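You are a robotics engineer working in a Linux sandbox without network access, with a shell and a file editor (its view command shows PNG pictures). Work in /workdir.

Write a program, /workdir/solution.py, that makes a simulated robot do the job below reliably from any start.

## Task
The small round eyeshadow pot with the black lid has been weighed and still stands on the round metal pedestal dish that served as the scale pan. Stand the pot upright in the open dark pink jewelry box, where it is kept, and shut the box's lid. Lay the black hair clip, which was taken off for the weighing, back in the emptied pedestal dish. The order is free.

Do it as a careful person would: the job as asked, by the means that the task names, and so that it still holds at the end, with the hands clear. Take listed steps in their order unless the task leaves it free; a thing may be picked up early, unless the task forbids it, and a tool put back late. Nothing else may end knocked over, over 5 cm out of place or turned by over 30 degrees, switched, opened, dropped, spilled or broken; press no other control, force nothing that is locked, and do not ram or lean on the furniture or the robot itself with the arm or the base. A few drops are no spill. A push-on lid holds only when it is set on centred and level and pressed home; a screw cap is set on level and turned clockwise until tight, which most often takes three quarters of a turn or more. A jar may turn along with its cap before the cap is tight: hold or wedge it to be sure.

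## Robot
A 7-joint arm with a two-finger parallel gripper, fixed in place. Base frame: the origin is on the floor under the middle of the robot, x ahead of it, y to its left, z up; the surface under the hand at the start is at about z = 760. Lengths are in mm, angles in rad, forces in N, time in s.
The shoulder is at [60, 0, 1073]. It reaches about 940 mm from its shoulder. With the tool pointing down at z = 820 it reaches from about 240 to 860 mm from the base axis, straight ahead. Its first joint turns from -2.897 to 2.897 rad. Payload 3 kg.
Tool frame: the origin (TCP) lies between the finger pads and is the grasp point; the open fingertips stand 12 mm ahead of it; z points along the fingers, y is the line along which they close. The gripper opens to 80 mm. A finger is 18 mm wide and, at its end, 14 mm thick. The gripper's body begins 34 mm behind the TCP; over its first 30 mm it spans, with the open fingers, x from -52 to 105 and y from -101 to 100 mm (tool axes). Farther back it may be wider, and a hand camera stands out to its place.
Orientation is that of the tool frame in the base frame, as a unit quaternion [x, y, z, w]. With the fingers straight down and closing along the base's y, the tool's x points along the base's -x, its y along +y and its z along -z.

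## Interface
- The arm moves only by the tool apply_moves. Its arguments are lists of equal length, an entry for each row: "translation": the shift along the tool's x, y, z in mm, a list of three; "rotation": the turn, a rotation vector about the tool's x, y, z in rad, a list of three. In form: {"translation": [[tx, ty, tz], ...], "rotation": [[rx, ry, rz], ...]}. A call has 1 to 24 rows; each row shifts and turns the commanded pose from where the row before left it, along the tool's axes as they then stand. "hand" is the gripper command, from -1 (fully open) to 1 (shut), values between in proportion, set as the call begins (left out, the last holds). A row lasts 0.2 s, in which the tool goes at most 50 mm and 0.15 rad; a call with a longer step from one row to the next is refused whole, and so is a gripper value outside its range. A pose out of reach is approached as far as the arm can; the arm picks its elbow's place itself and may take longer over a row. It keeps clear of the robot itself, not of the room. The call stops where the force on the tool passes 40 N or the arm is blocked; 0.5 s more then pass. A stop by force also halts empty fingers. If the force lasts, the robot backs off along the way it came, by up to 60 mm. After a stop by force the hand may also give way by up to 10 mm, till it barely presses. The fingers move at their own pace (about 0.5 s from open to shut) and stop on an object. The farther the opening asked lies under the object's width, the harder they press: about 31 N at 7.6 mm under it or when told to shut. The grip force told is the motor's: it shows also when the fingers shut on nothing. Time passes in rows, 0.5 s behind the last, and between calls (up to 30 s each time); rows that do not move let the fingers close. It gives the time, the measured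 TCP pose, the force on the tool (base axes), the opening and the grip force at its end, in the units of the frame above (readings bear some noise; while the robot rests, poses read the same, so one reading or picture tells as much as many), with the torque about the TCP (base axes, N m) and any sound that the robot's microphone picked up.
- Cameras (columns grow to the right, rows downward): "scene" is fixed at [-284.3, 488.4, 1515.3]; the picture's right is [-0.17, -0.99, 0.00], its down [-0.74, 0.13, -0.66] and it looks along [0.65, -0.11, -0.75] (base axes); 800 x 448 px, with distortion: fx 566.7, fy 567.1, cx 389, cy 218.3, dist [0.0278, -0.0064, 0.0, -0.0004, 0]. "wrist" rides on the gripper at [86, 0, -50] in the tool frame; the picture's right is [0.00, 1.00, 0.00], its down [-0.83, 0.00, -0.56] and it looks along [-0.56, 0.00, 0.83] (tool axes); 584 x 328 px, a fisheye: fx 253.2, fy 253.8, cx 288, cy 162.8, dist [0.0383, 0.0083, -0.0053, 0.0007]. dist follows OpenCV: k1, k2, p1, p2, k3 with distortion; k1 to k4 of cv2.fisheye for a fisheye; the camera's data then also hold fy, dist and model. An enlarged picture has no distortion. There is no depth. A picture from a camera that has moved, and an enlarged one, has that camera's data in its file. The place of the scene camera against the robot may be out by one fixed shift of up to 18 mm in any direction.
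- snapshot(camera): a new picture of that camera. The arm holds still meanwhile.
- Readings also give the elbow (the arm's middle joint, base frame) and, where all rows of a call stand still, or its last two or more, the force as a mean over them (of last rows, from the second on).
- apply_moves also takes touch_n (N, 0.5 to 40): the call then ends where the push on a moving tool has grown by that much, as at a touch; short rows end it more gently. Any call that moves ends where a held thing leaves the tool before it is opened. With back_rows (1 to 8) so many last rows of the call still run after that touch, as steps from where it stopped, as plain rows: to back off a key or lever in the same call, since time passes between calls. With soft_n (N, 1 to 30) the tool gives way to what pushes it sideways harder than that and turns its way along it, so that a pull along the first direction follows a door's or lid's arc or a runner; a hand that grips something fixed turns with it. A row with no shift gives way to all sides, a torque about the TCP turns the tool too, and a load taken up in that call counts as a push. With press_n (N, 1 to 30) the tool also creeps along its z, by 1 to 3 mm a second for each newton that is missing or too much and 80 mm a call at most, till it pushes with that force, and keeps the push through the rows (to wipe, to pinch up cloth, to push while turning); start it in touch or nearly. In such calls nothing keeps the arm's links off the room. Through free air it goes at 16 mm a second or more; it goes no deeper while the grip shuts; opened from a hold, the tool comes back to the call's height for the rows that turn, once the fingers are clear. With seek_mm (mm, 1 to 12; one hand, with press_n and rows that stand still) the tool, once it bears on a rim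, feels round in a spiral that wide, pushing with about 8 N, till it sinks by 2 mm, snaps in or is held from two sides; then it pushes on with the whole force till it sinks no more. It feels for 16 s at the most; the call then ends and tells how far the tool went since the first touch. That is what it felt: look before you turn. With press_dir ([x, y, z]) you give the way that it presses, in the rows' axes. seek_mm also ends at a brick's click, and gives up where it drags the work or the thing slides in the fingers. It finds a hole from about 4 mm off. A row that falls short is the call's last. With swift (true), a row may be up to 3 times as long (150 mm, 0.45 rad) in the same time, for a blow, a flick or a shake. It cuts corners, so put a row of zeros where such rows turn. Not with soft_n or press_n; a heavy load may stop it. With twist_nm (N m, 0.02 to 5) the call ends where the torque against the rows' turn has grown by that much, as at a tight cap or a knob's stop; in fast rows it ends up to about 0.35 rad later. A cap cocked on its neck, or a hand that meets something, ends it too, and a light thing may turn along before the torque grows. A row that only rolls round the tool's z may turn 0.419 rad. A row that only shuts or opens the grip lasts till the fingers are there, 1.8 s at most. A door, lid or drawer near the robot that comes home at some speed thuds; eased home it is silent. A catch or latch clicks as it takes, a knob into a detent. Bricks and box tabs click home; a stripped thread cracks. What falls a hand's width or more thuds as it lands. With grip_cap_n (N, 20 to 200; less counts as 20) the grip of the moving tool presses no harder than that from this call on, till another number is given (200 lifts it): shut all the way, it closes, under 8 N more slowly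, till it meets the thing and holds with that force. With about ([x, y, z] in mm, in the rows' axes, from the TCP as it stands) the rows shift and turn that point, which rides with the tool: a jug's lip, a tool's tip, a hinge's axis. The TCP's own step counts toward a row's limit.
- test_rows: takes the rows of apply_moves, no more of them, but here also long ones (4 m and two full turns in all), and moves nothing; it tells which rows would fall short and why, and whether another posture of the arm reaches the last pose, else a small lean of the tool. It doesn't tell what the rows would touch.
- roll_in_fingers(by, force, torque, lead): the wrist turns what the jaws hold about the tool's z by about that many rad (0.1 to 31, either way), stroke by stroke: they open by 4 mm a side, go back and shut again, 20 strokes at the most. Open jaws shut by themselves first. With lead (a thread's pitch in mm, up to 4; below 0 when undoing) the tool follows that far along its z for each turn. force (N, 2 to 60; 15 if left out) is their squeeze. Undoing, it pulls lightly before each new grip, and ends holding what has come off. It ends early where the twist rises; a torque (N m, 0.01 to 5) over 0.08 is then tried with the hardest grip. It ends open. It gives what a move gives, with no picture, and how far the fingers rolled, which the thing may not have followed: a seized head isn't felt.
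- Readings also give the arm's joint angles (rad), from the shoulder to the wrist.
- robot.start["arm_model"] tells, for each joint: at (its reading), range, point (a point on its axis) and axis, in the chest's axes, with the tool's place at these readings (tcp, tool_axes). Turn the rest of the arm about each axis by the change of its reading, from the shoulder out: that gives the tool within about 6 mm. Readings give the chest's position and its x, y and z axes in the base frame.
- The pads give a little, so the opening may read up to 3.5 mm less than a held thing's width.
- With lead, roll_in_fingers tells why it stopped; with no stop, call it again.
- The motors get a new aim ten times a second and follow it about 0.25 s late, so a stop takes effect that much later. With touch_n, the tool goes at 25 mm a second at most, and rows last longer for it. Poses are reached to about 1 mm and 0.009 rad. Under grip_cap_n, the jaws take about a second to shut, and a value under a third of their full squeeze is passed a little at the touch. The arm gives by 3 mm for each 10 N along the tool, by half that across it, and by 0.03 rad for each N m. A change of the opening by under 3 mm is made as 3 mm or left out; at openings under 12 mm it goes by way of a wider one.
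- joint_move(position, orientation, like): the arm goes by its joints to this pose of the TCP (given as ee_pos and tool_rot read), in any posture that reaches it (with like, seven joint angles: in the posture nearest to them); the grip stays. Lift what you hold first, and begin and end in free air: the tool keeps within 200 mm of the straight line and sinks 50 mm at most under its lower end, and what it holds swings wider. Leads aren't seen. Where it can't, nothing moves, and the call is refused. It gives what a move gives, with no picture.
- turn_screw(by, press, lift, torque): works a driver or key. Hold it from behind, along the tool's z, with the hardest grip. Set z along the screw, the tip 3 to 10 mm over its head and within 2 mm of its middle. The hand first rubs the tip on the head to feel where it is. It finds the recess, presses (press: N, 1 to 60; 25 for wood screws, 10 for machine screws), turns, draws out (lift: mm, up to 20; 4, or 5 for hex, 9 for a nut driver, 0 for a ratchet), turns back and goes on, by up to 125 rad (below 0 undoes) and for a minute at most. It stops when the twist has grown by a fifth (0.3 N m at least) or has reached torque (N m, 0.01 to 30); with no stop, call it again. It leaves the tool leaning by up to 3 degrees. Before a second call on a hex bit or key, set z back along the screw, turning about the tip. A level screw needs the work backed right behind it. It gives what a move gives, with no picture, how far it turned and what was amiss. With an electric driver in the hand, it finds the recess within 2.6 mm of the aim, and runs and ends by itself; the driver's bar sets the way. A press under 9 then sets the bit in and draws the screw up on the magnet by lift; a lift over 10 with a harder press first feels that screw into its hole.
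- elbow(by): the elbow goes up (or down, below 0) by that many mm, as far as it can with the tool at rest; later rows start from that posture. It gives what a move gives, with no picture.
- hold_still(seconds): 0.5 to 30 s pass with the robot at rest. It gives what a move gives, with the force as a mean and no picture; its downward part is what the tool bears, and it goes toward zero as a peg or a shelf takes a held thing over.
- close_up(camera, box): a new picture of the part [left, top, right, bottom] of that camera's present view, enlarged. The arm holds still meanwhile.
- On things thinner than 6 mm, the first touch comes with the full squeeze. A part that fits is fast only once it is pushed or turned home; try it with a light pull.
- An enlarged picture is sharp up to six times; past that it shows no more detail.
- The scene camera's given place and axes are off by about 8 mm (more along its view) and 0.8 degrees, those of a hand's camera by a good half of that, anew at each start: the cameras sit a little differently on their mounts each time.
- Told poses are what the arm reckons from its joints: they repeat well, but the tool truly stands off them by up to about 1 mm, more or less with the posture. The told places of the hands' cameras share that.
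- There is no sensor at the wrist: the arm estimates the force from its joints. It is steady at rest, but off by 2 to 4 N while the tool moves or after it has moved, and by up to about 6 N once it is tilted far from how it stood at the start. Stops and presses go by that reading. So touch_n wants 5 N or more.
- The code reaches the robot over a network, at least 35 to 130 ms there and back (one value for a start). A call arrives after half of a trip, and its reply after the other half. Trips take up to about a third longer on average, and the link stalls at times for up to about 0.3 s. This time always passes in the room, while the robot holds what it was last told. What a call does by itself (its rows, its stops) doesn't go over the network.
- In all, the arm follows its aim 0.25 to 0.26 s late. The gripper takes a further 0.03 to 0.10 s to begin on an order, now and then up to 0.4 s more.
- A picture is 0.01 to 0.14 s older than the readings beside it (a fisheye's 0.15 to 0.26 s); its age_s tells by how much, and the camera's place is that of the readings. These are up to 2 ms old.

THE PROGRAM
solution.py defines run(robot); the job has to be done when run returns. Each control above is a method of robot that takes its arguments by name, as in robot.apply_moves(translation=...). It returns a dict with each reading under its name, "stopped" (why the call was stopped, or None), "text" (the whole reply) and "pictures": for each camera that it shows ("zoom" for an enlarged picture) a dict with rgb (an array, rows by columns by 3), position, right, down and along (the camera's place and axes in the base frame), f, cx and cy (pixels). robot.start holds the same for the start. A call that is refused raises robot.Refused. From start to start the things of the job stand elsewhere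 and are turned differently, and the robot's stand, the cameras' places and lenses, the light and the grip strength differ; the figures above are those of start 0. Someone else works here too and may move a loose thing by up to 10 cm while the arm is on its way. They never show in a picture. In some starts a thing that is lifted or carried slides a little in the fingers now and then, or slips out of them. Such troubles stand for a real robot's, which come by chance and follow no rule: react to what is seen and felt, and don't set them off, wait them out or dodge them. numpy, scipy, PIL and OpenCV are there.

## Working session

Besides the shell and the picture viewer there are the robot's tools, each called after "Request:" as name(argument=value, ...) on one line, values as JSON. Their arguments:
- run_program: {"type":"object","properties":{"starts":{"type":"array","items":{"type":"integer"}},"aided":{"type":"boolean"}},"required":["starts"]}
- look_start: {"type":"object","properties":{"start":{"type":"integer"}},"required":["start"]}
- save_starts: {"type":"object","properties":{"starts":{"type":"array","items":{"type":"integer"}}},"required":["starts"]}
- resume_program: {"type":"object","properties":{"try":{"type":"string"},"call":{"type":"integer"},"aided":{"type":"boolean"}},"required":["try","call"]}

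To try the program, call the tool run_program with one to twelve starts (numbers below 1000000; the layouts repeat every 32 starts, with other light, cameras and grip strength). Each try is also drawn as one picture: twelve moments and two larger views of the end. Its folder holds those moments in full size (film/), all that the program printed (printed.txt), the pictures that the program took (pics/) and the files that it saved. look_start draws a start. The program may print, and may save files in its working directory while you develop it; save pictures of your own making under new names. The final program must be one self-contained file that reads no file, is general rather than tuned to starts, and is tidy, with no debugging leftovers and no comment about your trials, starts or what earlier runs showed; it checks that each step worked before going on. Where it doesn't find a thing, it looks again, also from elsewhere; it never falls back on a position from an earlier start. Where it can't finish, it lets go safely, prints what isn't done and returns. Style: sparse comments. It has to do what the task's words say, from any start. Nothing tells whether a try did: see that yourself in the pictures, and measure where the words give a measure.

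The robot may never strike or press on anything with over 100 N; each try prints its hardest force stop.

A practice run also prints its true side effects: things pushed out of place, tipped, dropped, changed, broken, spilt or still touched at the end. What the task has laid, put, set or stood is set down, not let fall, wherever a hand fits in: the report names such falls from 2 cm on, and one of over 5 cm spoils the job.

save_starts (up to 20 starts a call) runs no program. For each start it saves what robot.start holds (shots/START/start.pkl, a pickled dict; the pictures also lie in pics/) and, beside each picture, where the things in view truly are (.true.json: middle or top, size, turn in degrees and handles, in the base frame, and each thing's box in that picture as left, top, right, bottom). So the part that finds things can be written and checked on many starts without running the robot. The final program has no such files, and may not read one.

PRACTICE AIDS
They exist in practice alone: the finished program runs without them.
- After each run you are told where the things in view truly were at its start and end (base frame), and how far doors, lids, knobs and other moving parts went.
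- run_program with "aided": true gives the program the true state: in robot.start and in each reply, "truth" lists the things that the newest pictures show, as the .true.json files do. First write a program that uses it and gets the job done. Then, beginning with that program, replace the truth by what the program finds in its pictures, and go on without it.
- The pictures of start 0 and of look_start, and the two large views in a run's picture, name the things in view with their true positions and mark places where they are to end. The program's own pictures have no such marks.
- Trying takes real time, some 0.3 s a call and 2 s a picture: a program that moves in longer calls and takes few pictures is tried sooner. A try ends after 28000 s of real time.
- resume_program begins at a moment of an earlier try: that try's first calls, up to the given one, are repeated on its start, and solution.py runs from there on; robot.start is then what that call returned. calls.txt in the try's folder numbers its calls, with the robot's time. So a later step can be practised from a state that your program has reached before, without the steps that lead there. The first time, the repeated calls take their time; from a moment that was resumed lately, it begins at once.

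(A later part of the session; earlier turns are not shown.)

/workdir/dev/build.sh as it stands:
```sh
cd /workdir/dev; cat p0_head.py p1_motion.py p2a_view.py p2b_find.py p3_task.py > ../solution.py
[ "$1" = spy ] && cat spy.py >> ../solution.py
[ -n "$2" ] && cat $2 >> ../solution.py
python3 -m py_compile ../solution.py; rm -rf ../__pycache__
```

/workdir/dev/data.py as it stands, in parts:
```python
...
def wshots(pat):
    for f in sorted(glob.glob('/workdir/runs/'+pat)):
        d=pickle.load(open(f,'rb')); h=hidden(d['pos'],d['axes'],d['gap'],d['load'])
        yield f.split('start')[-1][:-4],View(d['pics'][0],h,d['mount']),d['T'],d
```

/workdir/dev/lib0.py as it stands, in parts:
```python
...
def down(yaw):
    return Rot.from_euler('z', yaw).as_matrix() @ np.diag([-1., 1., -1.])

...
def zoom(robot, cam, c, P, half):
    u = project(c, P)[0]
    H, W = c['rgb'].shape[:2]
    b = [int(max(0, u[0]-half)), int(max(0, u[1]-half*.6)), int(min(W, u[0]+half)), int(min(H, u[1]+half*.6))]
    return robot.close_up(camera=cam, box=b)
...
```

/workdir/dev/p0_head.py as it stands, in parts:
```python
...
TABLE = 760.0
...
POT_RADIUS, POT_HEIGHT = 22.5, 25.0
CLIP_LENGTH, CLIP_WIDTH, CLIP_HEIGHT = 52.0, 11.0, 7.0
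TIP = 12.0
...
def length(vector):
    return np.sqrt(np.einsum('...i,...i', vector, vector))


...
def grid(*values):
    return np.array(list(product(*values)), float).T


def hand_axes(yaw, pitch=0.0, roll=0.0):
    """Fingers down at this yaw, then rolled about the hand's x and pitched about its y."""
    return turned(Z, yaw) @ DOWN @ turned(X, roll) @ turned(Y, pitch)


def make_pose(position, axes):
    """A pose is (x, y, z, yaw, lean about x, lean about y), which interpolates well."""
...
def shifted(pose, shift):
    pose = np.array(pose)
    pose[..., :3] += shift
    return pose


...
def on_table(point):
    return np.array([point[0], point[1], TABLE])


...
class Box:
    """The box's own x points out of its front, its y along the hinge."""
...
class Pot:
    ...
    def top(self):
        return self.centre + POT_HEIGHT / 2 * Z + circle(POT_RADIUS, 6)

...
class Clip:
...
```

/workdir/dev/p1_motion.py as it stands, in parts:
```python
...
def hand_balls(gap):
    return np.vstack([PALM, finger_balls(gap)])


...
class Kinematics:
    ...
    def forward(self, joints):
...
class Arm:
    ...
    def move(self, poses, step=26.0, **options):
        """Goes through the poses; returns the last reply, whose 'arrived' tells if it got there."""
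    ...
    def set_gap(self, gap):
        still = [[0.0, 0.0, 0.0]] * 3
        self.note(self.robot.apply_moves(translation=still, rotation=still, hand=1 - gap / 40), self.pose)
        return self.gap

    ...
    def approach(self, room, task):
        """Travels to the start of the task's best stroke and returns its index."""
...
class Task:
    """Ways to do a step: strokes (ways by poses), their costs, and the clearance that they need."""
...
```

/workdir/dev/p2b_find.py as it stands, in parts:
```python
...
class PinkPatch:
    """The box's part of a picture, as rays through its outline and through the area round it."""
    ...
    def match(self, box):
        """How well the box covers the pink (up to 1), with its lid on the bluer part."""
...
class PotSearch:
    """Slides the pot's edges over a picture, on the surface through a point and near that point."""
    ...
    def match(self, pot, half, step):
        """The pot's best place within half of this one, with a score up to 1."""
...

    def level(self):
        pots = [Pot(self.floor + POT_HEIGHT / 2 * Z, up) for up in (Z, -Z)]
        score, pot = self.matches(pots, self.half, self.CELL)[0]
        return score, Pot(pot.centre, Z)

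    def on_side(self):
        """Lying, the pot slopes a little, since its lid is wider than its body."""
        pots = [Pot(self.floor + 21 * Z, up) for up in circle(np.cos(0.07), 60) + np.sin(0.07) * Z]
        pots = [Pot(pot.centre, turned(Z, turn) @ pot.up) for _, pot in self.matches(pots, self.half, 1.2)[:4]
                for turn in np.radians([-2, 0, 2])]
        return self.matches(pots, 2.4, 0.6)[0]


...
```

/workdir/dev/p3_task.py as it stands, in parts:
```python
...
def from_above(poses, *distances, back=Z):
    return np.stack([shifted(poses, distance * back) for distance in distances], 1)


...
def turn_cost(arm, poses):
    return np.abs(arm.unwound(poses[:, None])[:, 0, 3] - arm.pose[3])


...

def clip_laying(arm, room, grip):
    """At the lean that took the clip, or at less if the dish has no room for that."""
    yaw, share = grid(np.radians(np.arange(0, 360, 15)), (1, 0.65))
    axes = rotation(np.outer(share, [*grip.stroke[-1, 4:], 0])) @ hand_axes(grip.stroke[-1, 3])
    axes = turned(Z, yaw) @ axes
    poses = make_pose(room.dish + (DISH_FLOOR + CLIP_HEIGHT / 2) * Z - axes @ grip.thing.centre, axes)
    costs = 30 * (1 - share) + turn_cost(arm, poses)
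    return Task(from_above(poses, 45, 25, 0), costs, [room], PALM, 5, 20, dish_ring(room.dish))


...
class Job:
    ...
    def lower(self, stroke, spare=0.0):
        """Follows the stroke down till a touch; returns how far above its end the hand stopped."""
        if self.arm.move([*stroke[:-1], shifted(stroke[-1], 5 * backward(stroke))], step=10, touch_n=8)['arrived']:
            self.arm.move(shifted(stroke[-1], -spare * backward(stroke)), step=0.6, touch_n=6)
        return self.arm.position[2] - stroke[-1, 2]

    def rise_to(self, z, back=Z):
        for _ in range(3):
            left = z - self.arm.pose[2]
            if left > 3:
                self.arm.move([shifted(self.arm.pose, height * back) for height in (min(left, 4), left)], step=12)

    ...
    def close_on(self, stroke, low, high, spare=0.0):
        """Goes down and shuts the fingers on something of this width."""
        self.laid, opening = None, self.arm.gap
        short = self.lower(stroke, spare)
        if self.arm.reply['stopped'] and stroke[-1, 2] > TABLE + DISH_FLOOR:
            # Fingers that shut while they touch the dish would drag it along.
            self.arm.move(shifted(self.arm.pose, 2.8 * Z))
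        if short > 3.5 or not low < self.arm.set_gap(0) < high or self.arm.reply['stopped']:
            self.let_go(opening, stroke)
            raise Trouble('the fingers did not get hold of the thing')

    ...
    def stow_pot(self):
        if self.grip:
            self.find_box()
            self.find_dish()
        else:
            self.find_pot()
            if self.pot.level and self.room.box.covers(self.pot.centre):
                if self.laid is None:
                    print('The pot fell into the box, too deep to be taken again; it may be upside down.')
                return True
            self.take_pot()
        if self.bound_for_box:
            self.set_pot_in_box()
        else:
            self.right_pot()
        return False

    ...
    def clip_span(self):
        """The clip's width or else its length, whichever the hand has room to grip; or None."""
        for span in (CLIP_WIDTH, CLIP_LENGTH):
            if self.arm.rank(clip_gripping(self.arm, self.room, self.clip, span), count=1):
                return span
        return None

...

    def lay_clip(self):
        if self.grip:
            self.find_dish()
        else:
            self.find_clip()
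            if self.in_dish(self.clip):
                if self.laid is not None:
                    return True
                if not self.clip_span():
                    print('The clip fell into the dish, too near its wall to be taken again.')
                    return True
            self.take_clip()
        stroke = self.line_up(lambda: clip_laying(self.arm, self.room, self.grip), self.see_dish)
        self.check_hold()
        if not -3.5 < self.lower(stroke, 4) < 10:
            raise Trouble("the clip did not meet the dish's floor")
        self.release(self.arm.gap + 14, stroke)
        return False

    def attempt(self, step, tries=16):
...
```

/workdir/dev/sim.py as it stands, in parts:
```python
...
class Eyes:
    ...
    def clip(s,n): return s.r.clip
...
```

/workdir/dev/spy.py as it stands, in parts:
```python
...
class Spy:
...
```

```bash
cd /workdir/dev; cat > t_ud.py <<'EOF'
from t_pot3 import *
C2=[c for c in C if c[5] is not None and c[5].level]
for f,c,up in (('049_start26/w055',[637.6,309.4,760],-1),('049_start26/w058',[638.4,311,760],-1),('049_start26/w069',[617,463,765],-1)):
    for n,v,T,d in wshots(f+'.pkl'): C2.append(('x',n,v,np.array(c,float),28,Pot(np.array(c,float)+12.5*Z,up*Z)))
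def two(i):
    kind,n,v,fl,half,pot=C2[i]; s=PotSearch(v,fl,half)
    sc=[]
    for up in (Z,-Z):
        a,p=s.match(Pot(fl+12.5*Z,up),half,.8); a,p=s.match(p,1.2,.3); sc.append(a)
    return kind,n,pot.up[2]>0,sc,length(v.position-pot.centre),np.degrees(np.arccos((v.position-pot.centre)[2]/length(v.position-pot.centre)))
with Pool(2) as p: R=p.map(two,range(len(C2)))
for r in R:
    if not r[2]: print('DOWN',r[0],r[1],'%.2f %.2f'%tuple(r[3]),'d %.0f ang %.0f'%r[4:])
U=[r for r in R if r[2]]; print(len(U))
for r in sorted(U,key=lambda r:r[3][0]-r[3][1])[:25]: print('UP',r[0],r[1],'%.2f %.2f'%tuple(r[3]),'d %.0f ang %.0f'%r[4:])
print(np.percentile([r[3][0]-r[3][1] for r in U],[0,5,25,50,75])*100)
EOF
time python3 t_ud.py
```

```text
DOWN near 106/d125_near 0.82 0.82 d 130 ang 48
DOWN near 106/d159_near 0.79 0.84 d 135 ang 45
DOWN near 106/d192_near 0.40 0.53 d 180 ang 11
DOWN dish 106/d3_dish0 0.70 0.85 d 258 ang 25
DOWN dish 106/d3_dish1 0.69 0.90 d 251 ang 22
DOWN dish 106/d3_dish2 0.74 0.84 d 241 ang 14
DOWN tabl 106/d4_table0 0.72 0.95 d 236 ang 21
DOWN tabl 106/d4_table1 0.66 0.87 d 238 ang 20
DOWN tabl 106/d5_table0 0.77 0.95 d 239 ang 20
DOWN tabl 106/d5_table1 0.75 0.97 d 239 ang 20
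DOWN near 107/d039_near 0.47 0.92 d 136 ang 48
DOWN near 107/d063_near 0.45 0.87 d 136 ang 48
DOWN near 107/d087_near 0.48 0.90 d 136 ang 48
DOWN tabl 107/d0_table0 0.70 0.92 d 245 ang 20
DOWN tabl 107/d0_table1 0.65 0.83 d 245 ang 20
DOWN near 107/d111_near 0.46 0.88 d 136 ang 48
DOWN near 107/d135_near 0.46 0.87 d 136 ang 48
DOWN near 107/d152_near 0.47 0.91 d 136 ang 48
DOWN tabl 107/d1_table0 0.70 0.94 d 245 ang 20
DOWN tabl 107/d1_table1 0.67 0.81 d 245 ang 21
DOWN tabl 107/d2_table0 0.70 0.96 d 246 ang 20
DOWN tabl 107/d2_table1 0.66 0.92 d 245 ang 21
DOWN tabl 107/d3_table0 0.70 0.95 d 246 ang 20
DOWN tabl 107/d3_table1 0.66 0.86 d 245 ang 21
DOWN tabl 107/d4_table0 0.70 0.95 d 244 ang 21
DOWN tabl 107/d4_table1 0.69 0.91 d 244 ang 21
DOWN tabl 107/d5_table0 0.64 0.88 d 308 ang 42
DOWN tabl 107/d5_table1 0.71 0.80 d 308 ang 42
DOWN tabl 112/d1_table0 0.58 0.58 d 377 ang 35
DOWN tabl 112/d1_table1 0.56 0.66 d 392 ang 32
DOWN tabl 112/d2_table0 0.65 0.91 d 378 ang 35
DOWN tabl 112/d2_table1 0.75 0.88 d 378 ang 35
DOWN tabl 112/d3_table0 0.66 0.88 d 378 ang 35
DOWN tabl 112/d3_table1 0.71 0.86 d 378 ang 35
DOWN tabl 112/d4_table0 0.65 0.88 d 378 ang 35
DOWN tabl 112/d4_table1 0.77 0.89 d 377 ang 35
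DOWN tabl 112/d5_table0 0.59 0.90 d 378 ang 35
DOWN tabl 112/d5_table1 0.56 0.59 d 393 ang 32
DOWN tabl 112/d6_table0 0.61 0.92 d 378 ang 35
DOWN tabl 112/d6_table1 0.55 0.64 d 393 ang 32
DOWN near 125/d040_near 0.47 0.81 d 139 ang 48
DOWN near 125/d074_near 0.49 0.85 d 139 ang 47
DOWN tabl 125/d0_table0 0.71 0.95 d 249 ang 20
DOWN tabl 125/d0_table1 0.66 0.87 d 248 ang 20
DOWN near 125/d108_near 0.65 0.94 d 190 ang 4
DOWN tabl 125/d1_table0 0.72 0.94 d 248 ang 20
DOWN tabl 125/d1_table1 0.59 0.85 d 248 ang 20
DOWN tabl 125/d2_table0 0.68 0.92 d 249 ang 20
DOWN tabl 125/d2_table1 0.58 0.88 d 250 ang 20
DOWN x 26/w055 0.72 0.90 d 238 ang 23
DOWN x 26/w058 0.39 0.47 d 157 ang 22
DOWN x 26/w069 0.66 0.92 d 228 ang 18
195
UP tabl 125/d5_table1 0.29 0.36 d 250 ang 20
UP near 108/d078_near 0.84 0.80 d 164 ang 31
UP near 108/d098_near 0.80 0.76 d 163 ang 31
UP near 109/d040_near 0.82 0.77 d 164 ang 31
UP near 108/d059_near 0.81 0.72 d 162 ang 31
UP near 109/d119_near 0.84 0.74 d 165 ang 31
UP near 112/d020_near 0.79 0.67 d 161 ang 32
UP old 9/v07_pot 0.71 0.58 d 200 ang 26
UP dish 109/d2_dish0 0.87 0.74 d 260 ang 23
UP near 134/d039_near 0.81 0.68 d 150 ang 38
UP near 109/d080_near 0.85 0.72 d 164 ang 31
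UP near 125/d088_near 0.92 0.79 d 156 ang 38
UP old 3/v07_pot 0.82 0.67 d 199 ang 28
UP dish 110/d0_dish0 0.91 0.76 d 258 ang 20
UP near 105/d054_near 0.94 0.77 d 166 ang 32
UP dish 105/d2_dish0 0.88 0.71 d 251 ang 16
UP dish 105/d4_dish1 0.89 0.72 d 264 ang 24
UP near 105/d107_near 0.85 0.68 d 167 ang 32
UP near 108/d020_near 0.89 0.71 d 163 ang 31
UP dish 109/d4_dish0 0.87 0.68 d 262 ang 23
UP near 105/d160_near 0.88 0.69 d 166 ang 32
UP old 29/v05_pot 0.93 0.74 d 154 ang 39
UP dish 134/d1_dish1 0.84 0.65 d 263 ang 25
UP near 110/d040_near 0.93 0.74 d 166 ang 32
UP dish 108/d1_dish0 0.88 0.69 d 249 ang 16
[-7.6 13.2 21.7 27.8 32.3]
real	0m13.869s
user	0m14.118s
sys	0m2.896s
```

```bash
cd /workdir/dev; cat mk_resume.py; cat x_resume.py | cut -c1-300 | head -30; for s in 6 14; do echo "== $s"; tail -n 12 ../runs/049_start$s/log.txt | cut -c1-160; tail -n 6 ../runs/049_start$s/calls.txt | cut -c1-120; done; sed -n 262,350p p2b_find.py
```

```text
import pickle,sys
s=pickle.load(open(f'/workdir/shots/{int(sys.argv[1])%32}/start.pkl','rb'))
m={k:s[k] for k in ('arm_model','chest position','ee_pos','tool_rot')}
import json,numpy as np
m=json.loads(json.dumps(m,default=lambda a:np.asarray(a).tolist()))
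open('x_resume.py','w').write(f'''
def run(robot):
    global SPY
    M = {m!r}
    SPY = Spy(robot); SPY.start = {{**robot.start, 'arm_model': M['arm_model'], 'pictures': robot.snapshot(camera='wrist')['pictures']}}
    j = Job(SPY); j.arm.model = Kinematics(M); j.last_place = j.arm.position; j.rise_to(TABLE + 300)
    print(j.attempt(j.survey, 5), j.attempt(j.stow_pot, 6) and j.attempt(j.shut_lid) and j.attempt(j.lay_clip)); j.rise_to(TABLE + 220)
''')

def run(robot):
    global SPY
    M = {'arm_model': {'at': [0.86027, -0.48066, 0.70284, 2.07642, 0.30526, 1.44827, 1.46677], 'range': [[-2.86234, 2.86234], [-1.72788, 1.72788], [-2.86234, 2.86234], [0.10472, 3.03687], [-2.86234, 2.86234], [-0.57596, 3.12414], [-3.64774, 2.07694]], 'point': [[60.0, 0.0, 0.0], [60.0, 0.0, 0.0], [-
    SPY = Spy(robot); SPY.start = {**robot.start, 'arm_model': M['arm_model'], 'pictures': robot.snapshot(camera='wrist')['pictures']}
    j = Job(SPY); j.arm.model = Kinematics(M); j.last_place = j.arm.position; j.rise_to(TABLE + 300)
    print(j.attempt(j.survey, 5), j.attempt(j.stow_pot, 6) and j.attempt(j.shut_lid) and j.attempt(j.lay_clip)); j.rise_to(TABLE + 220)
== 6
call 77 heard: click
[79 t180] shut_lid True
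[83 t184] see_clip [315.2 529.3 763.5] 23
[86 t187] see_clip [314.6 528.6 763.5] 22
call 88 stopped in row 12: the force on the tool changed by as much as was asked; the commanded pose now lies on the r
[88 t196] lower short -0.0 at [315.3 529.3 775. ] [ 12.1   5.  -23.3] gap 36.0 f [-0.2, 0.6, 1.0]
[89 t197] close_on 9.8 z 775.1
STAGED clip [398.4, 479.8, 919.8]
[93 t204] lay_clip TROUBLE the arm stopped on its way (staged)
[96 t208] see_dish [414.7 471.4] 66
[98 t210] see_clip [390.8 480.7 837.5] 84
[98 t210] lay_clip True
93 203.6 s apply_moves
94 204.8 s apply_moves
95 207.5 s apply_moves
96 207.6 s close_up
97 209.5 s apply_moves
98 209.6 s close_up
== 14
[120 t231] see_dish [384.8 379.6] 69
[122 t233] see_clip TROUBLE the clip is not where it was
[125 t242] see_dish [384.7 379.7] 61
[129 t246] see_clip TROUBLE the clip is not where it was
[134 t258] see_clip TROUBLE the clip is not where it was
[136 t262] see_clip TROUBLE the clip is not where it was
[145 t284] see_clip TROUBLE the clip is not where it was
[147 t289] see_clip TROUBLE the clip is not where it was
[155 t309] lay_clip TROUBLE the clip is not in sight
[158 t316] see_dish [385.2 379.5] 71
[160 t318] see_clip [361.  405.3 837.5] 42
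[160 t318] lay_clip True
155 309.2 s snapshot
156 315.1 s apply_moves
157 315.9 s apply_moves
158 316.0 s close_up
159 317.9 s apply_moves
160 318.1 s close_up

# ---------------------------------------------------------------- finding the clip

@dataclass
class Blob:
    centre: np.ndarray
    yaw: float
    long: float
    wide: float
    fill: float
    contrast: float


def dark_blobs(view, centre, half, cell, span):
    """Patches on a level plane that are darker than all round them and narrower than span."""
    def disc(width):
        return cv2.getStructuringElement(cv2.MORPH_ELLIPSE, (int(width / cell) | 1,) * 2)

    points = level_grid(centre, half, cell)
    colours, clear = view.sample(points)
    light = cv2.GaussianBlur(colours[..., :2].mean(-1), (0, 0), 0.6)
    darkness = cv2.morphologyEx(light, cv2.MORPH_BLACKHAT, disc(span))
    clear = ndimage.binary_erosion(clear, iterations=2)
    for level in (0.3, 0.45, 0.6, 0.8, 1.0, 1.3):
        mask = cv2.morphologyEx((darkness > level).astype(np.uint8), cv2.MORPH_CLOSE, disc(5))
        mask = cv2.morphologyEx(ndimage.binary_fill_holes(mask).astype(np.uint8), cv2.MORPH_OPEN, disc(4))
        for contour in cv2.findContours(mask, cv2.RETR_EXTERNAL, cv2.CHAIN_APPROX_NONE)[0]:
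            columns, rows = contour[:, 0].T
            (u, v), sides, angle = cv2.minAreaRect(contour)
            wide, long = cell * (np.sort(sides) + 0.5)
            if 30 < long < 90 and clear[rows, columns].all():
                inside = cv2.drawContours(np.zeros_like(mask), [contour], 0, 1, -1) > 0
                yield Blob(points[0, 0] + cell * (u * X + v * Y), np.radians(angle + 90 * (sides[0] < sides[1])),
                           long, wide, cv2.contourArea(contour) / max(np.prod(sides), 1), np.median(darkness[inside]))


def clip_sightings(view, floor, half, cell):
    """Clip-shaped dark patches on the surface through this point, as (misfit, clip) pairs."""
    for blob in dark_blobs(view, floor + CLIP_HEIGHT / 2 * Z, half, cell, 30):
        ray = blob.centre - view.position
        slant = np.abs(ray @ turned(Z, blob.yaw) / ray[2]) * CLIP_HEIGHT * 0.7
        blur = cell + ray @ ray / abs(ray[2]) / view.focal[0]
        flat, on_side = (abs(blob.wide - wide - slant[1]) / (3 + blur) + max(fill - blob.fill, 0) / 0.15
                         for wide, fill in ((CLIP_WIDTH, 0.8), (CLIP_HEIGHT + 1, 0.65)))
        misfit = (abs(blob.long - CLIP_LENGTH - slant[0]) / (4 + blur) + min(flat, on_side + 0.4)
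                  + max(0.9 - blob.contrast, 0) / 0.4)
        if misfit < 2.0 and in_reach(blob.centre):
            yield misfit, Clip(blob.centre, blob.yaw)


# ---------------------------------------------------------------- taking pictures

def likeliest(sightings):
    """The things sighted, best first and each place once."""
    things = []
    for _, thing in sorted(sightings, key=lambda pair: pair[0]):
        if all(length(thing.centre - other.centre) > 45 for other in things):
            things.append(thing)
    return things


class Eyes:
    def __init__(self, robot, arm):
        self.robot, self.arm, self.mount = robot, arm, np.zeros(6)
        self.lens = View(robot.start['pictures']['wrist'])

    def hand_view(self, picture):
        balls = np.vstack([PALM[PALM[:, 0] < 40], finger_balls(self.arm.gap), self.arm.load])
        balls[:, :3] = self.arm.position + balls[:, :3] @ self.arm.axes.T
        return View(picture, balls, self.mount)

    def scene(self):
        return View(self.robot.snapshot(camera='scene')['pictures']['scene'])

    def wide(self):
        return self.hand_view(self.robot.snapshot(camera='wrist')['pictures']['wrist'])

    def close(self, centre, radius):
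        """An enlarged picture of this level circle."""
        arm = self.arm
        own = ((centre + circle(radius, 12) - arm.position) @ arm.axes - arm.lens) @ arm.lens_axes
        pixels = self.lens.project(self.lens.position + own @ self.lens.axes.T)
        low, high = np.maximum(pixels.min(0), 0), np.minimum(pixels.max(0), self.lens.size)
        if (high - low).min() < 24:
            return self.wide()
        reply = self.robot.close_up(camera='wrist', box=[int(edge) for edge in (*low, *high)])
        return self.hand_view(reply['pictures']['zoom'])
```

```bash
cd /workdir; python3 -c "
import cv2,numpy as np,glob
ims=[cv2.resize(cv2.imread(sorted(glob.glob('runs/049_start%d/pics/*zoom.png'%i))[k]),(400,400)) for i in (6,14) for k in (-2,-1)]
cv2.imwrite('dev/g.png',np.hstack(ims))"
```

```text
(no output)
```

View /workdir/dev/g.png

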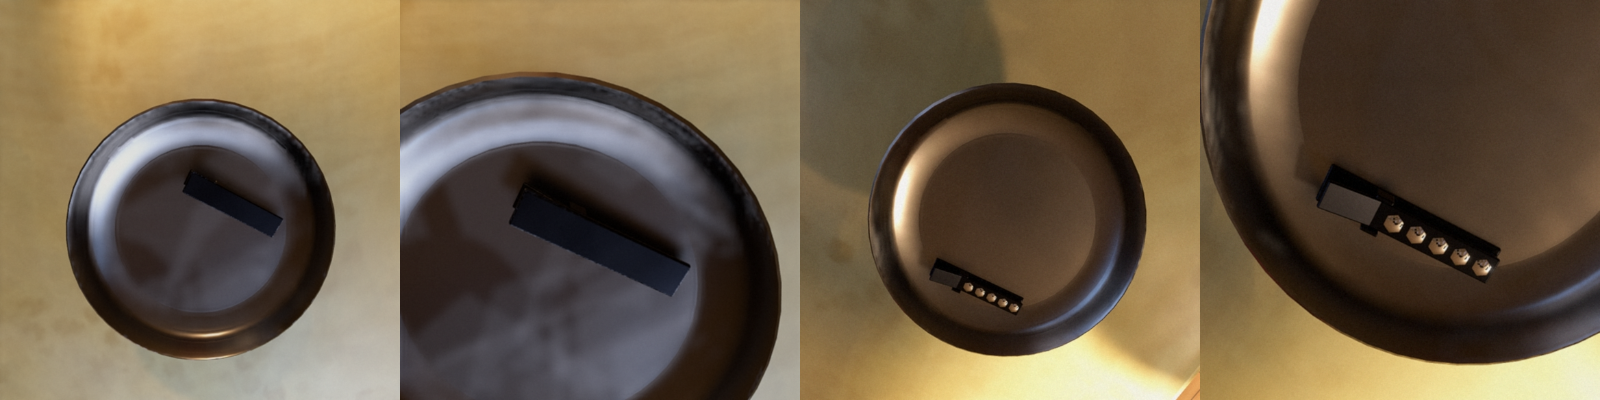

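```bash
cd /workdir/dev; cp p3_task.py bak7_p3.py; cp p2b_find.py bak7_p2b.py; python3 - <<'EOF'
p='p2b_find.py'; s=open(p).read()
old=s[s.index("    def level(self):\n        pots = [Pot(self.floor + POT_HEIGHT"):s.index("    def on_side(self):")]
new='''    def level(self):
        """Upside down, the pot shows a narrower top."""
        upright, capsized = (self.match(Pot(self.floor + POT_HEIGHT / 2 * Z, up), self.half, self.CELL)
                             for up in (Z, -Z))
        return max(upright[0], capsized[0]), (capsized if capsized[0] > upright[0] + 0.06 else upright)[1]

'''
s=s.replace(old,new); open(p,'w').write(s)
p='p3_task.py'; s=open(p).read()
s=s.replace('''                if self.laid is None:
                    print('The pot fell into the box, too deep to be taken again; it may be upside down.')
''','''                if not self.pot.upright:
                    print('Not done: the pot is upside down in the box, too deep to be taken again.')
                elif self.laid is None:
                    print('The pot fell into the box, too deep to be taken again.')
''')
s=s.replace('''def clip_laying(arm, room, grip):''','''def clip_touching(arm, room, clip):
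    """Shut fingers come down on the clip's back, on the side away from the dish's wall."""
    yaw, inward = grid(np.radians(np.arange(0, 360, 90)) + clip.yaw, (0, 0.1, 0.2))
    spots = clip.centre + np.outer(inward, on_table(room.dish) - on_table(clip.centre))
    poses = make_pose(spots + (CLIP_HEIGHT / 2 + TIP) * Z, hand_axes(yaw))
    return Task(from_above(poses, 70, 35, 0), 10 * inward + turn_cost(arm, poses), [room], hand_balls(0), 1, 4)


def clip_laying(arm, room, grip):''')
s=s.replace('''    def lay_clip(self):''','''    def draw_clip_in(self):
        """Draws a clip that lies too near the dish's wall for the fingers to the middle."""
        arm = self.arm
        arm.set_gap(0)
        task = clip_touching(arm, self.room, self.clip)
        stroke = task.strokes[arm.approach(self.room, task)]
        self.lower(stroke, 4)
        arm.move(shifted(arm.pose, self.room.dish - on_table(self.clip.centre)), step=3)
        self.rise_to(stroke[0, 2])

    def lay_clip(self):''')
s=s.replace('''                if not self.clip_span():
                    print('The clip fell into the dish, too near its wall to be taken again.')
                    return True
''','''                if not self.clip_span():
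                    self.draw_clip_in()
                    return False
''')
open(p,'w').write(s)
EOF
cat > mk_resume2.py <<'EOF'
import pickle,sys,json,numpy as np
Ms={}
for n in map(int,sys.argv[1:]):
    s=pickle.load(open(f'/workdir/shots/{n%32}/start.pkl','rb'))
    Ms[n]=json.loads(json.dumps({k:s[k] for k in ('arm_model','chest position','ee_pos','tool_rot')},default=lambda a:np.asarray(a).tolist()))
open('x_resume.py','w').write(f'''
def run(robot):
    global SPY
    Ms = {Ms!r}
    M = min(Ms.values(), key=lambda M: length(Kinematics(M).forward(np.array(robot.start['joint angles']))[2] - robot.start['ee_pos']))
    SPY = Spy(robot); SPY.start = {{**robot.start, 'arm_model': M['arm_model'], 'pictures': robot.snapshot(camera='wrist')['pictures']}}
    j = Job(SPY); j.arm.model = Kinematics(M); j.last_place = j.arm.position; j.rise_to(TABLE + 300)
    j.room.box = Box(np.array([600., 0, 760]), 0, 0.1); j.room.box = None
    old = PinkPatch.search; PinkPatch.search = lambda s, y, l: old(s, y, [0.04])
    j.clip = Clip(j.arm.position, 0); j.latched = True
    print(j.attempt(j.survey, 5), j.attempt(j.lay_clip, 6)); j.rise_to(TABLE + 220)
''')
EOF
python3 mk_resume2.py 6 14; bash build.sh spy x_resume.py
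```

```text
(no output)
```

Request:
resume_program(try="049_start6", call=97, aided=true)

```text
start 6: the program ran to its end; ended at 296 s after 48 calls; force stops 0; side effects: none; picture: runs/050_start6/film.png
truly, at the start (base frame, mm): eyeshadow pot middle [415.0, 472.0, 844.0], turned -45.0 degrees; case top [52.0, 639.0, 765.0], turned 179.0 degrees; jewelry box lid middle [50.0, 552.0, 910.0], turned to 100.0 degrees (shut 0.0, open 100.0); hair clip middle [315.0, 529.0, 764.0], turned 22.0 degrees; clip stand top [415.0, 472.0, 834.0], turned -45.0 degrees; jewelry box middle [52.0, 642.0, 802.0], turned 179.0 degrees
truly, at the end (base frame, mm): jewelry box lid middle [52.0, 639.0, 854.0], turned to -0.0 degrees (shut 0.0, open 100.0); hair clip middle [415.0, 473.0, 839.0], turned 83.0 degrees; clip stand top [415.0, 472.0, 834.0], turned -45.0 degrees; black hair clip arm middle [415.0, 473.0, 836.0], turned to -0.0 degrees (shut 0.0, open 24.0); pedestal dish middle [415.0, 472.0, 807.0], turned -45.0 degrees; mirror head middle [738.0, 574.0, 1088.0], turned to -0.0 degrees (shut 0.0, open 180.0); bangle middle [479.0, 719.0, 765.0], turned -45.0 degrees; mirror light knob middle [695.0, 524.0, 790.0], turned to 0.0 degrees (shut 0.0, open 120.0); makeup mirror middle [738.0, 574.0, 929.0], turned -45.0 degrees; paper tissue middle [731.0, 425.0, 762.0], its own corners [[644.0, 429.0, 762.0], [688.0, 346.0, 760.0], [820.0, 416.0, 760.0], [772.0, 503.0, 760.0]], 100% lying open
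truly, parts that move: jewelry box lid turns from 0 (shut) to 100 (open) degrees: 100 at the start, -0 to 100 on the way, -0 at the end; black hair clip arm turns from 0 (shut) to 24 (open) degrees: -0 at the start, -0 to -0 on the way, -0 at the end; mirror head turns from 0 (shut) to 180 (open) degrees: -0 at the start, -0 to -0 on the way, -0 at the end; mirror light knob turns from 0 (shut) to 120 (open) degrees: 0 at the start, 0 to 0 on the way, 0 at the end; gold hair clip arm turns from 0 (shut) to 24 (open) degrees: -0 at the start, -0 to -0 on the way, -0 at the end
True True
```

Request:
resume_program(try="049_start14", call=159, aided=true)

```text
start 14: the program ran to its end; ended at 468 s after 80 calls; force stops 0; side effects: hair clip was dropped, not set down; hair clip was let fall 7 cm into its place; picture: runs/051_start14/film.png
truly, at the start (base frame, mm): eyeshadow pot middle [385.0, 378.0, 844.0], turned -45.0 degrees; case top [179.0, 680.0, 765.0], turned -40.0 degrees; jewelry box lid middle [235.0, 747.0, 910.0], turned to 100.0 degrees (shut 0.0, open 100.0); hair clip middle [227.0, 513.0, 764.0], turned -88.0 degrees; clip stand top [385.0, 378.0, 834.0], turned -45.0 degrees
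truly, at the end (base frame, mm): jewelry box lid middle [179.0, 680.0, 854.0], turned to -0.0 degrees (shut 0.0, open 100.0); hair clip middle [368.0, 399.0, 838.0], turned -138.0 degrees; clip stand top [385.0, 379.0, 834.0], turned -45.0 degrees; black hair clip arm middle [368.0, 399.0, 840.0], turned to -0.0 degrees (shut 0.0, open 24.0); pedestal dish middle [385.0, 379.0, 807.0], turned -45.0 degrees; bangle middle [449.0, 626.0, 765.0], turned -45.0 degrees; mirror light knob middle [660.0, 489.0, 790.0], turned to 0.0 degrees (shut 0.0, open 120.0); mirror head middle [703.0, 539.0, 1088.0], turned to -0.0 degrees (shut 0.0, open 180.0); paper tissue middle [696.0, 389.0, 762.0], its own corners [[608.0, 394.0, 762.0], [652.0, 311.0, 760.0], [785.0, 381.0, 760.0], [737.0, 468.0, 760.0]], 100% lying open; makeup mirror middle [703.0, 539.0, 929.0], turned -45.0 degrees; swatch card middle [689.0, 251.0, 760.0], turned -39.0 degrees; jewelry box middle [177.0, 678.0, 802.0], turned -40.0 degrees
truly, parts that move: jewelry box lid turns from 0 (shut) to 100 (open) degrees: 100 at the start, -0 to 100 on the way, -0 at the end; black hair clip arm turns from 0 (shut) to 24 (open) degrees: -0 at the start, -0 to -0 on the way, -0 at the end; mirror head turns from 0 (shut) to 180 (open) degrees: -0 at the start, -0 to -0 on the way, -0 at the end; mirror light knob turns from 0 (shut) to 120 (open) degrees: 0 at the start, 0 to 0 on the way, 0 at the end; palette lid turns from 0 (shut) to 135 (open) degrees: -0 at the start, -0 to -0 on the way, -0 at the end; silver hair clip arm turns from 0 (shut) to 24 (open) degrees: -0 at the start, -0 to -0 on the way, -0 at the end
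True False
```

```bash
cd /workdir; for r in 050_start6 051_start14; do echo == $r; cat runs/$r/printed.txt; cut -c1-170 runs/$r/log.txt | tail -n +8; done
```

```text
== 050_start6
True True
[17 t239] survey [414.5 471.7] [-0.7 -3.1  5. ] [0.1 0.1 0. ]
[19 t244] see_dish [414.4 471.4] 71
[21 t246] see_clip [390.6 480.9 837.5] 82
call 25 stopped in row 11: the force on the tool changed by as much as was asked; the commanded pose now lies on the r
[25 t256] lower short 2.3 at [390.6 481.8 855.3] [81.6  0.4 -0.1] gap 0.0 f [-1.6, 0.7, 2.0]
[27 t261] lay_clip False
[29 t263] see_dish [414.5 471.8] 71
[31 t265] see_clip [414.9 471.2 837.5] 83
[34 t270] see_clip [414.  470.5 837.5] 83
call 36 stopped in row 11: the force on the tool changed by as much as was asked; the commanded pose now lies on the r
[36 t278] lower short 0.2 at [414.3 469.9 846.2] [82.5 -0.  -0.2] gap 36.0 f [-0.8, 0.5, 1.9]
[38 t280] close_on 10.0 z 849.1
[41 t284] see_dish [413.6 471. ] 47
call 43 stopped in row 15: the force on the tool changed by as much as was asked; the commanded pose now lies on the r
[43 t290] lower short -0.2 at [413.7 471.7 848.9] [82.8  0.  -0. ] gap 10.0 f [0.1, -1.2, 2.6]
[45 t293] lay_clip False
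[47 t296] see_dish [414.5 471.7] 72
[47 t296] lay_clip True
== 051_start14
True False
[18 t347] survey [385.  379.4] [-0.6 -1.7  9.5] [0.1 0.  0. ]
[20 t351] see_dish [384.9 379.5] 71
[22 t353] see_clip [361.  405.2 837.5] 43
call 26 stopped in row 11: the force on the tool changed by as much as was asked; the commanded pose now lies on the r
[26 t363] lower short 0.9 at [360.9 405.7 853.9] [132.7  -0.1   0.2] gap 0.0 f [0.4, -1.2, 2.0]
[28 t368] lay_clip False
[30 t371] see_dish [384.7 379.3] 71
[32 t373] see_clip [363.3 403.3 837.5] 45
call 36 stopped in row 13: the force on the tool changed by as much as was asked; the commanded pose now lies on the r
[36 t383] lower short 0.7 at [363.8 402.8 853.7] [135.3  -0.1   0. ] gap 0.0 f [1.0, -1.3, 1.7]
[38 t388] lay_clip False
[40 t391] see_dish [384.9 379.6] 70
[42 t393] see_clip [364.2 402.9 837.5] 43
call 46 stopped in row 14: the force on the tool changed by as much as was asked; the commanded pose now lies on the r
[46 t403] lower short 0.8 at [364.8 403.  853.8] [133.   -0.1   0. ] gap 0.0 f [0.7, -0.2, 1.2]
[48 t408] lay_clip False
[50 t411] see_dish [384.8 379.6] 71
[52 t413] see_clip [365.5 401.6 837.5] 41
call 56 stopped in row 12: the force on the tool changed by as much as was asked; the commanded pose now lies on the r
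[56 t422] lower short 0.7 at [365.  402.  853.7] [131.2  -0.2  -0.1] gap 0.0 f [1.0, -0.3, 2.6]
[58 t428] lay_clip False
[60 t430] see_dish [385.  379.7] 70
[62 t432] see_clip [366.7 400.5 837.5] 45
call 66 stopped in row 13: the force on the tool changed by as much as was asked; the commanded pose now lies on the r
[66 t442] lower short 0.7 at [366.6 400.8 853.7] [135.1   0.    0.1] gap 0.0 f [1.3, -0.7, 2.5]
[68 t447] lay_clip False
[70 t450] see_dish [385.  379.7] 71
[72 t452] see_clip [367.3 399.9 837.5] 43
call 76 stopped in row 9: the force on the tool changed by as much as was asked; the commanded pose now lies on the ro
[76 t461] lower short 0.6 at [367.5 399.6 853.6] [132.4   0.1  -0. ] gap 0.0 f [1.5, -1.1, 1.3]
[78 t466] lay_clip False
```

```bash
cd /workdir/dev; python3 - <<'EOF'
p='p3_task.py'; s=open(p).read()
s=s.replace('''        arm.move(shifted(arm.pose, self.room.dish - on_table(self.clip.centre)), step=3)
''','''        pressed = shifted(arm.pose, -1.8 * Z)
        arm.move([pressed, shifted(pressed, self.room.dish - on_table(self.clip.centre))], step=3)
''')
open(p,'w').write(s)
EOF
bash build.sh spy x_resume.py
```

```text
(no output)
```

Request:
resume_program(try="049_start14", call=159, aided=true)

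```text
start 14: the program ran to its end; ended at 404 s after 49 calls; force stops 0; side effects: hair clip was dropped, not set down; hair clip was let fall 6 cm into its place; picture: runs/052_start14/film.png
truly, at the start (base frame, mm): eyeshadow pot middle [385.0, 378.0, 844.0], turned -45.0 degrees; case top [179.0, 680.0, 765.0], turned -40.0 degrees; jewelry box lid middle [235.0, 747.0, 910.0], turned to 100.0 degrees (shut 0.0, open 100.0); hair clip middle [227.0, 513.0, 764.0], turned -88.0 degrees; clip stand top [385.0, 378.0, 834.0], turned -45.0 degrees
truly, at the end (base frame, mm): jewelry box lid middle [179.0, 680.0, 854.0], turned to -0.0 degrees (shut 0.0, open 100.0); hair clip middle [384.0, 378.0, 838.0], turned -133.0 degrees; clip stand top [385.0, 378.0, 834.0], turned -45.0 degrees; black hair clip arm middle [385.0, 379.0, 840.0], turned to -0.0 degrees (shut 0.0, open 24.0); pedestal dish middle [385.0, 378.0, 807.0], turned -45.0 degrees; mirror head middle [703.0, 539.0, 1088.0], turned to -0.0 degrees (shut 0.0, open 180.0); bangle middle [449.0, 626.0, 765.0], turned -45.0 degrees; mirror light knob middle [660.0, 489.0, 790.0], turned to 0.0 degrees (shut 0.0, open 120.0); paper tissue middle [696.0, 389.0, 762.0], its own corners [[608.0, 394.0, 762.0], [652.0, 311.0, 760.0], [785.0, 381.0, 760.0], [737.0, 468.0, 760.0]], 100% lying open; makeup mirror middle [703.0, 539.0, 929.0], turned -45.0 degrees; swatch card middle [689.0, 251.0, 760.0], turned -39.0 degrees; jewelry box middle [177.0, 678.0, 802.0], turned -40.0 degrees
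truly, parts that move: jewelry box lid turns from 0 (shut) to 100 (open) degrees: 100 at the start, -0 to 100 on the way, -0 at the end; black hair clip arm turns from 0 (shut) to 24 (open) degrees: -0 at the start, -0 to -0 on the way, -0 at the end; mirror head turns from 0 (shut) to 180 (open) degrees: -0 at the start, -0 to -0 on the way, -0 at the end; mirror light knob turns from 0 (shut) to 120 (open) degrees: 0 at the start, 0 to 0 on the way, 0 at the end; palette lid turns from 0 (shut) to 135 (open) degrees: -0 at the start, -0 to -0 on the way, -0 at the end
True True
```

Request:
resume_program(try="049_start6", call=97, aided=true)

```text
start 6: the program ran to its end; ended at 294 s after 48 calls; force stops 0; side effects: none; picture: runs/053_start6/film.png
truly, at the start (base frame, mm): eyeshadow pot middle [415.0, 472.0, 844.0], turned -45.0 degrees; case top [52.0, 639.0, 765.0], turned 179.0 degrees; jewelry box lid middle [50.0, 552.0, 910.0], turned to 100.0 degrees (shut 0.0, open 100.0); hair clip middle [315.0, 529.0, 764.0], turned 22.0 degrees; clip stand top [415.0, 472.0, 834.0], turned -45.0 degrees; jewelry box middle [52.0, 642.0, 802.0], turned 179.0 degrees
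truly, at the end (base frame, mm): jewelry box lid middle [52.0, 639.0, 854.0], turned to -0.0 degrees (shut 0.0, open 100.0); hair clip middle [412.0, 473.0, 839.0], turned 95.0 degrees; clip stand top [415.0, 472.0, 834.0], turned -45.0 degrees; black hair clip arm middle [412.0, 472.0, 836.0], turned to -0.0 degrees (shut 0.0, open 24.0); pedestal dish middle [415.0, 472.0, 807.0], turned -45.0 degrees; mirror head middle [738.0, 574.0, 1088.0], turned to -0.0 degrees (shut 0.0, open 180.0); bangle middle [479.0, 719.0, 765.0], turned -45.0 degrees; mirror light knob middle [695.0, 524.0, 790.0], turned to 0.0 degrees (shut 0.0, open 120.0); makeup mirror middle [738.0, 574.0, 929.0], turned -45.0 degrees; paper tissue middle [731.0, 425.0, 762.0], its own corners [[644.0, 429.0, 762.0], [688.0, 346.0, 760.0], [820.0, 416.0, 760.0], [772.0, 503.0, 760.0]], 100% lying open
truly, parts that move: jewelry box lid turns from 0 (shut) to 100 (open) degrees: 100 at the start, -0 to 100 on the way, -0 at the end; mirror head turns from 0 (shut) to 180 (open) degrees: -0 at the start, -0 to -0 on the way, -0 at the end; mirror light knob turns from 0 (shut) to 120 (open) degrees: 0 at the start, 0 to 0 on the way, 0 at the end; black hair clip arm turns from 0 (shut) to 24 (open) degrees: -0 at the start, -0 to -0 on the way, -0 at the end; gold hair clip arm turns from 0 (shut) to 24 (open) degrees: -0 at the start, -0 to -0 on the way, -0 at the end
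True True
```

```bash
cd /workdir; for r in 052_start14 053_start6; do echo == $r; cat runs/$r/printed.txt; cut -c1-170 runs/$r/log.txt | tail -n +8; done
```

```text
== 052_start14
True True
[18 t346] survey [384.9 379.3] [-0.6 -1.7  9.4] [0.1 0.  0. ]
[20 t350] see_dish [385.1 379.2] 71
[22 t352] see_clip [361.2 405.4 837.5] 45
call 26 stopped in row 11: the force on the tool changed by as much as was asked; the commanded pose now lies on the r
[26 t362] lower short 0.6 at [361.6 405.4 853.6] [135.1  -0.1   0. ] gap 0.0 f [1.9, -2.1, 1.9]
[28 t367] lay_clip False
[30 t370] see_dish [384.8 379.3] 72
[32 t372] see_clip [385.8 379.8 837.5] 45
[35 t378] see_clip [386.  381.1 837.5] 43
call 37 stopped in row 12: the force on the tool changed by as much as was asked; the commanded pose now lies on the r
[37 t386] lower short 0.3 at [385.5 382.1 846.3] [-136.6    0.    -0.1] gap 36.0 f [1.7, -0.2, 2.1]
[39 t388] close_on 9.9 z 848.8
[42 t392] see_dish [385.2 380.3] 55
call 44 stopped in row 12: the force on the tool changed by as much as was asked; the commanded pose now lies on the r
[44 t398] lower short 0.2 at [385.8 380.3 849. ] [-136.6   -0.1   -0.1] gap 9.9 f [1.7, -0.8, 1.9]
[46 t401] lay_clip False
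[48 t404] see_dish [384.9 379.4] 69
[48 t404] lay_clip True
== 053_start6
True True
[17 t238] survey [414.4 471.8] [-0.8 -3.1  5. ] [0.1 0.1 0.1]
[19 t243] see_dish [414.6 471.9] 69
[21 t245] see_clip [390.8 481.2 837.5] 82
call 25 stopped in row 8: the force on the tool changed by as much as was asked; the commanded pose now lies on the ro
[25 t254] lower short 2.3 at [390.7 481.7 855.3] [82.   0.   0.2] gap 0.0 f [-0.8, 0.9, 2.8]
[27 t259] lay_clip False
[29 t262] see_dish [414.8 471.5] 68
[31 t264] see_clip [415.4 470.3 837.5] 83
[34 t268] see_clip [414.8 469.6 837.5] 82
call 36 stopped in row 12: the force on the tool changed by as much as was asked; the commanded pose now lies on the r
[36 t276] lower short 0.4 at [415.  468.9 846.4] [81.8 -0.1 -0.1] gap 36.0 f [-0.4, 0.0, 1.4]
[38 t279] close_on 10.0 z 849.1
[41 t282] see_dish [413.9 471.1] 46
call 43 stopped in row 13: the force on the tool changed by as much as was asked; the commanded pose now lies on the r
[43 t288] lower short -0.1 at [413.9 471.3 849. ] [96.6  0.1  0.2] gap 10.0 f [-1.0, 0.5, 1.3]
[45 t291] lay_clip False
[47 t294] see_dish [414.7 471.7] 70
[47 t294] lay_clip True
```

```bash
cd /workdir; for s in 0 3 6 14 19 20 24 26; do echo == $s; grep -E "STAGED|close_on|thud" runs/049_start$s/log.txt | cut -c1-120; done; cat runs/049_start14/calls.txt | head -5; ls runs/052_start14
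```

```text
== 0
[24 t39] close_on 44.2 z 859.1
call 27 heard: thud
STAGED pot [264.9, 536.4, 906.2]
[63 t113] close_on 44.2 z 785.6
[102 t199] close_on TROUBLE the fingers did not get hold of the thing
[118 t232] close_on 10.2 z 772.5
STAGED clip [427.9, 406.7, 891.3]
[138 t268] close_on 9.7 z 851.3
== 3
[24 t37] close_on 44.1 z 860.1
call 27 heard: thud
STAGED pot [435.3, 482.7, 1029.0]
== 6
[25 t54] close_on 44.0 z 859.3
call 28 heard: thud
STAGED pot [160.3, 617.9, 913.2]
[49 t115] close_on 43.8 z 786.6
[89 t197] close_on 9.8 z 775.1
STAGED clip [398.4, 479.8, 919.8]
== 14
[24 t41] close_on 44.0 z 859.8
[34 t61] close_on 44.3 z 859.9
call 37 heard: thud
STAGED pot [313.8, 495.2, 905.8]
[56 t101] close_on 45.0 z 786.4
[98 t192] close_on TROUBLE the fingers did not get hold of the thing
[113 t220] close_on 10.2 z 774.0
STAGED clip [386.2, 378.7, 919.5]
== 19
[24 t52] close_on 43.5 z 860.1
call 27 heard: thud
STAGED pot [669.6, 257.8, 968.4]
[45 t105] close_on 44.2 z 785.7
[87 t202] close_on 10.2 z 772.5
call 90 heard: thud
STAGED clip [509.1, 163.3, 887.4]
[109 t246] close_on TROUBLE the fingers did not get hold of the thing
[126 t282] close_on 9.9 z 775.2
== 20
[24 t52] close_on 43.8 z 860.2
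STAGED pot [594.8, 412.1, 912.1]
[47 t99] close_on 44.2 z 785.8
[83 t177] close_on 9.9 z 772.8
call 86 heard: thud
STAGED clip [569.9, 190.6, 885.7]
[102 t212] close_on 10.2 z 772.7
[120 t249] close_on 9.9 z 772.8
== 24
[24 t39] close_on 44.0 z 860.1
call 27 heard: thud
STAGED pot [596.4, 258.6, 906.1]
[66 t123] close_on TROUBLE the fingers did not get hold of the thing
[82 t154] close_on 9.9 z 773.8
call 85 heard: thud
STAGED clip [604.1, -10.6, 920.2]
[101 t188] close_on 9.6 z 773.6
== 26
[24 t49] close_on 43.8 z 859.7
STAGED pot [602.3, 357.0, 912.6]
[61 t132] close_on 43.2 z 787.1
[102 t213] close_on 10.2 z 772.5
call 105 heard: thud
STAGED clip [553.5, 175.9, 883.0]
[121 t250] close_on 10.2 z 772.2
1 0.1 s snapshot
2 0.3 s snapshot
3 1.1 s snapshot
4 1.3 s snapshot
5 5.2 s apply_moves
calls.txt
film
film.png
joints.txt
log.txt
pics
printed.txt
solution.py
w003.pkl
w005.pkl
w007.pkl
w009.pkl
w012.pkl
w014.pkl
w016.pkl
w018.pkl
w020.pkl
w022.pkl
w030.pkl
w032.pkl
w035.pkl
w042.pkl
w048.pkl
```

```bash
cd /workdir/dev; sed -i 's/shifted(self.arm.pose, 2.8 \* Z)/shifted(self.arm.pose, 1.2 * Z)/' p3_task.py; bash build.sh spy x_resume.py; grep -n "lower" ../runs/049_start19/log.txt | cut -c1-150
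```

```text
12:[23 t51] lower short 0.2 at [510.7  88.6 860.2] [-40.   -4.5  -5.4] gap 58.9 f [1.7, -0.3, 0.6]
22:[44 t104] lower short -0.2 at [646.9 224.6 785.8] [30.   3.5 -6.1] gap 59.2 f [1.5, -0.2, 1.9]
25:[51 t131] lower short 0.3 at [505.5 633.  804.7] [259.6  -9.5 -12.5] gap 44.2 f [1.5, -1.3, -1.5]
36:[72 t177] lower short 4.4 at [444.9 673.  878.4] [80.1  0.2 -0. ] gap 0.0 f [2.9, -2.2, 2.4]
42:[86 t201] lower short 0.4 at [494.5 321.9 772.4] [108.8  -0.1   0.1] gap 35.8 f [1.3, -1.4, 0.8]
52:[106 t241] lower short -0.2 at [506.5 214.1 773.6] [-82.4 -11.9  -1.6] gap 35.8 f [1.3, -0.9, 1.5]
60:[125 t281] lower short -0.4 at [583.1 183.3 775.2] [105.  -34.8  -9.3] gap 35.8 f [1.5, -0.8, -1.8]
64:[131 t295] lower short 0.4 at [508.2  86.7 849.1] [ 30.2 -11.9  20.2] gap 9.9 f [1.4, -2.2, 1.2]
```

Request:
resume_program(try="049_start14", call=159, aided=true)

```text
start 14: the program ran to its end; ended at 406 s after 49 calls; force stops 0; side effects: hair clip was dropped, not set down; hair clip was let fall 6 cm into its place; picture: runs/054_start14/film.png
truly, at the start (base frame, mm): eyeshadow pot middle [385.0, 378.0, 844.0], turned -45.0 degrees; case top [179.0, 680.0, 765.0], turned -40.0 degrees; jewelry box lid middle [235.0, 747.0, 910.0], turned to 100.0 degrees (shut 0.0, open 100.0); hair clip middle [227.0, 513.0, 764.0], turned -88.0 degrees; clip stand top [385.0, 378.0, 834.0], turned -45.0 degrees
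truly, at the end (base frame, mm): jewelry box lid middle [179.0, 680.0, 854.0], turned to -0.0 degrees (shut 0.0, open 100.0); hair clip middle [384.0, 380.0, 838.0], turned -137.0 degrees; clip stand top [385.0, 378.0, 834.0], turned -45.0 degrees; black hair clip arm middle [384.0, 380.0, 840.0], turned to -0.0 degrees (shut 0.0, open 24.0); pedestal dish middle [385.0, 378.0, 807.0], turned -45.0 degrees; mirror head middle [703.0, 539.0, 1088.0], turned to -0.0 degrees (shut 0.0, open 180.0); bangle middle [449.0, 626.0, 765.0], turned -45.0 degrees; mirror light knob middle [660.0, 489.0, 790.0], turned to 0.0 degrees (shut 0.0, open 120.0); paper tissue middle [696.0, 389.0, 762.0], its own corners [[608.0, 394.0, 762.0], [652.0, 311.0, 760.0], [785.0, 381.0, 760.0], [737.0, 468.0, 760.0]], 100% lying open; makeup mirror middle [703.0, 539.0, 929.0], turned -45.0 degrees; swatch card middle [689.0, 251.0, 760.0], turned -39.0 degrees; jewelry box middle [177.0, 678.0, 802.0], turned -40.0 degrees
truly, parts that move: jewelry box lid turns from 0 (shut) to 100 (open) degrees: 100 at the start, -0 to 100 on the way, -0 at the end; black hair clip arm turns from 0 (shut) to 24 (open) degrees: -0 at the start, -0 to -0 on the way, -0 at the end; mirror head turns from 0 (shut) to 180 (open) degrees: -0 at the start, -0 to -0 on the way, -0 at the end; mirror light knob turns from 0 (shut) to 120 (open) degrees: 0 at the start, 0 to 0 on the way, 0 at the end; palette lid turns from 0 (shut) to 135 (open) degrees: -0 at the start, -0 to -0 on the way, -0 at the end
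True True
```

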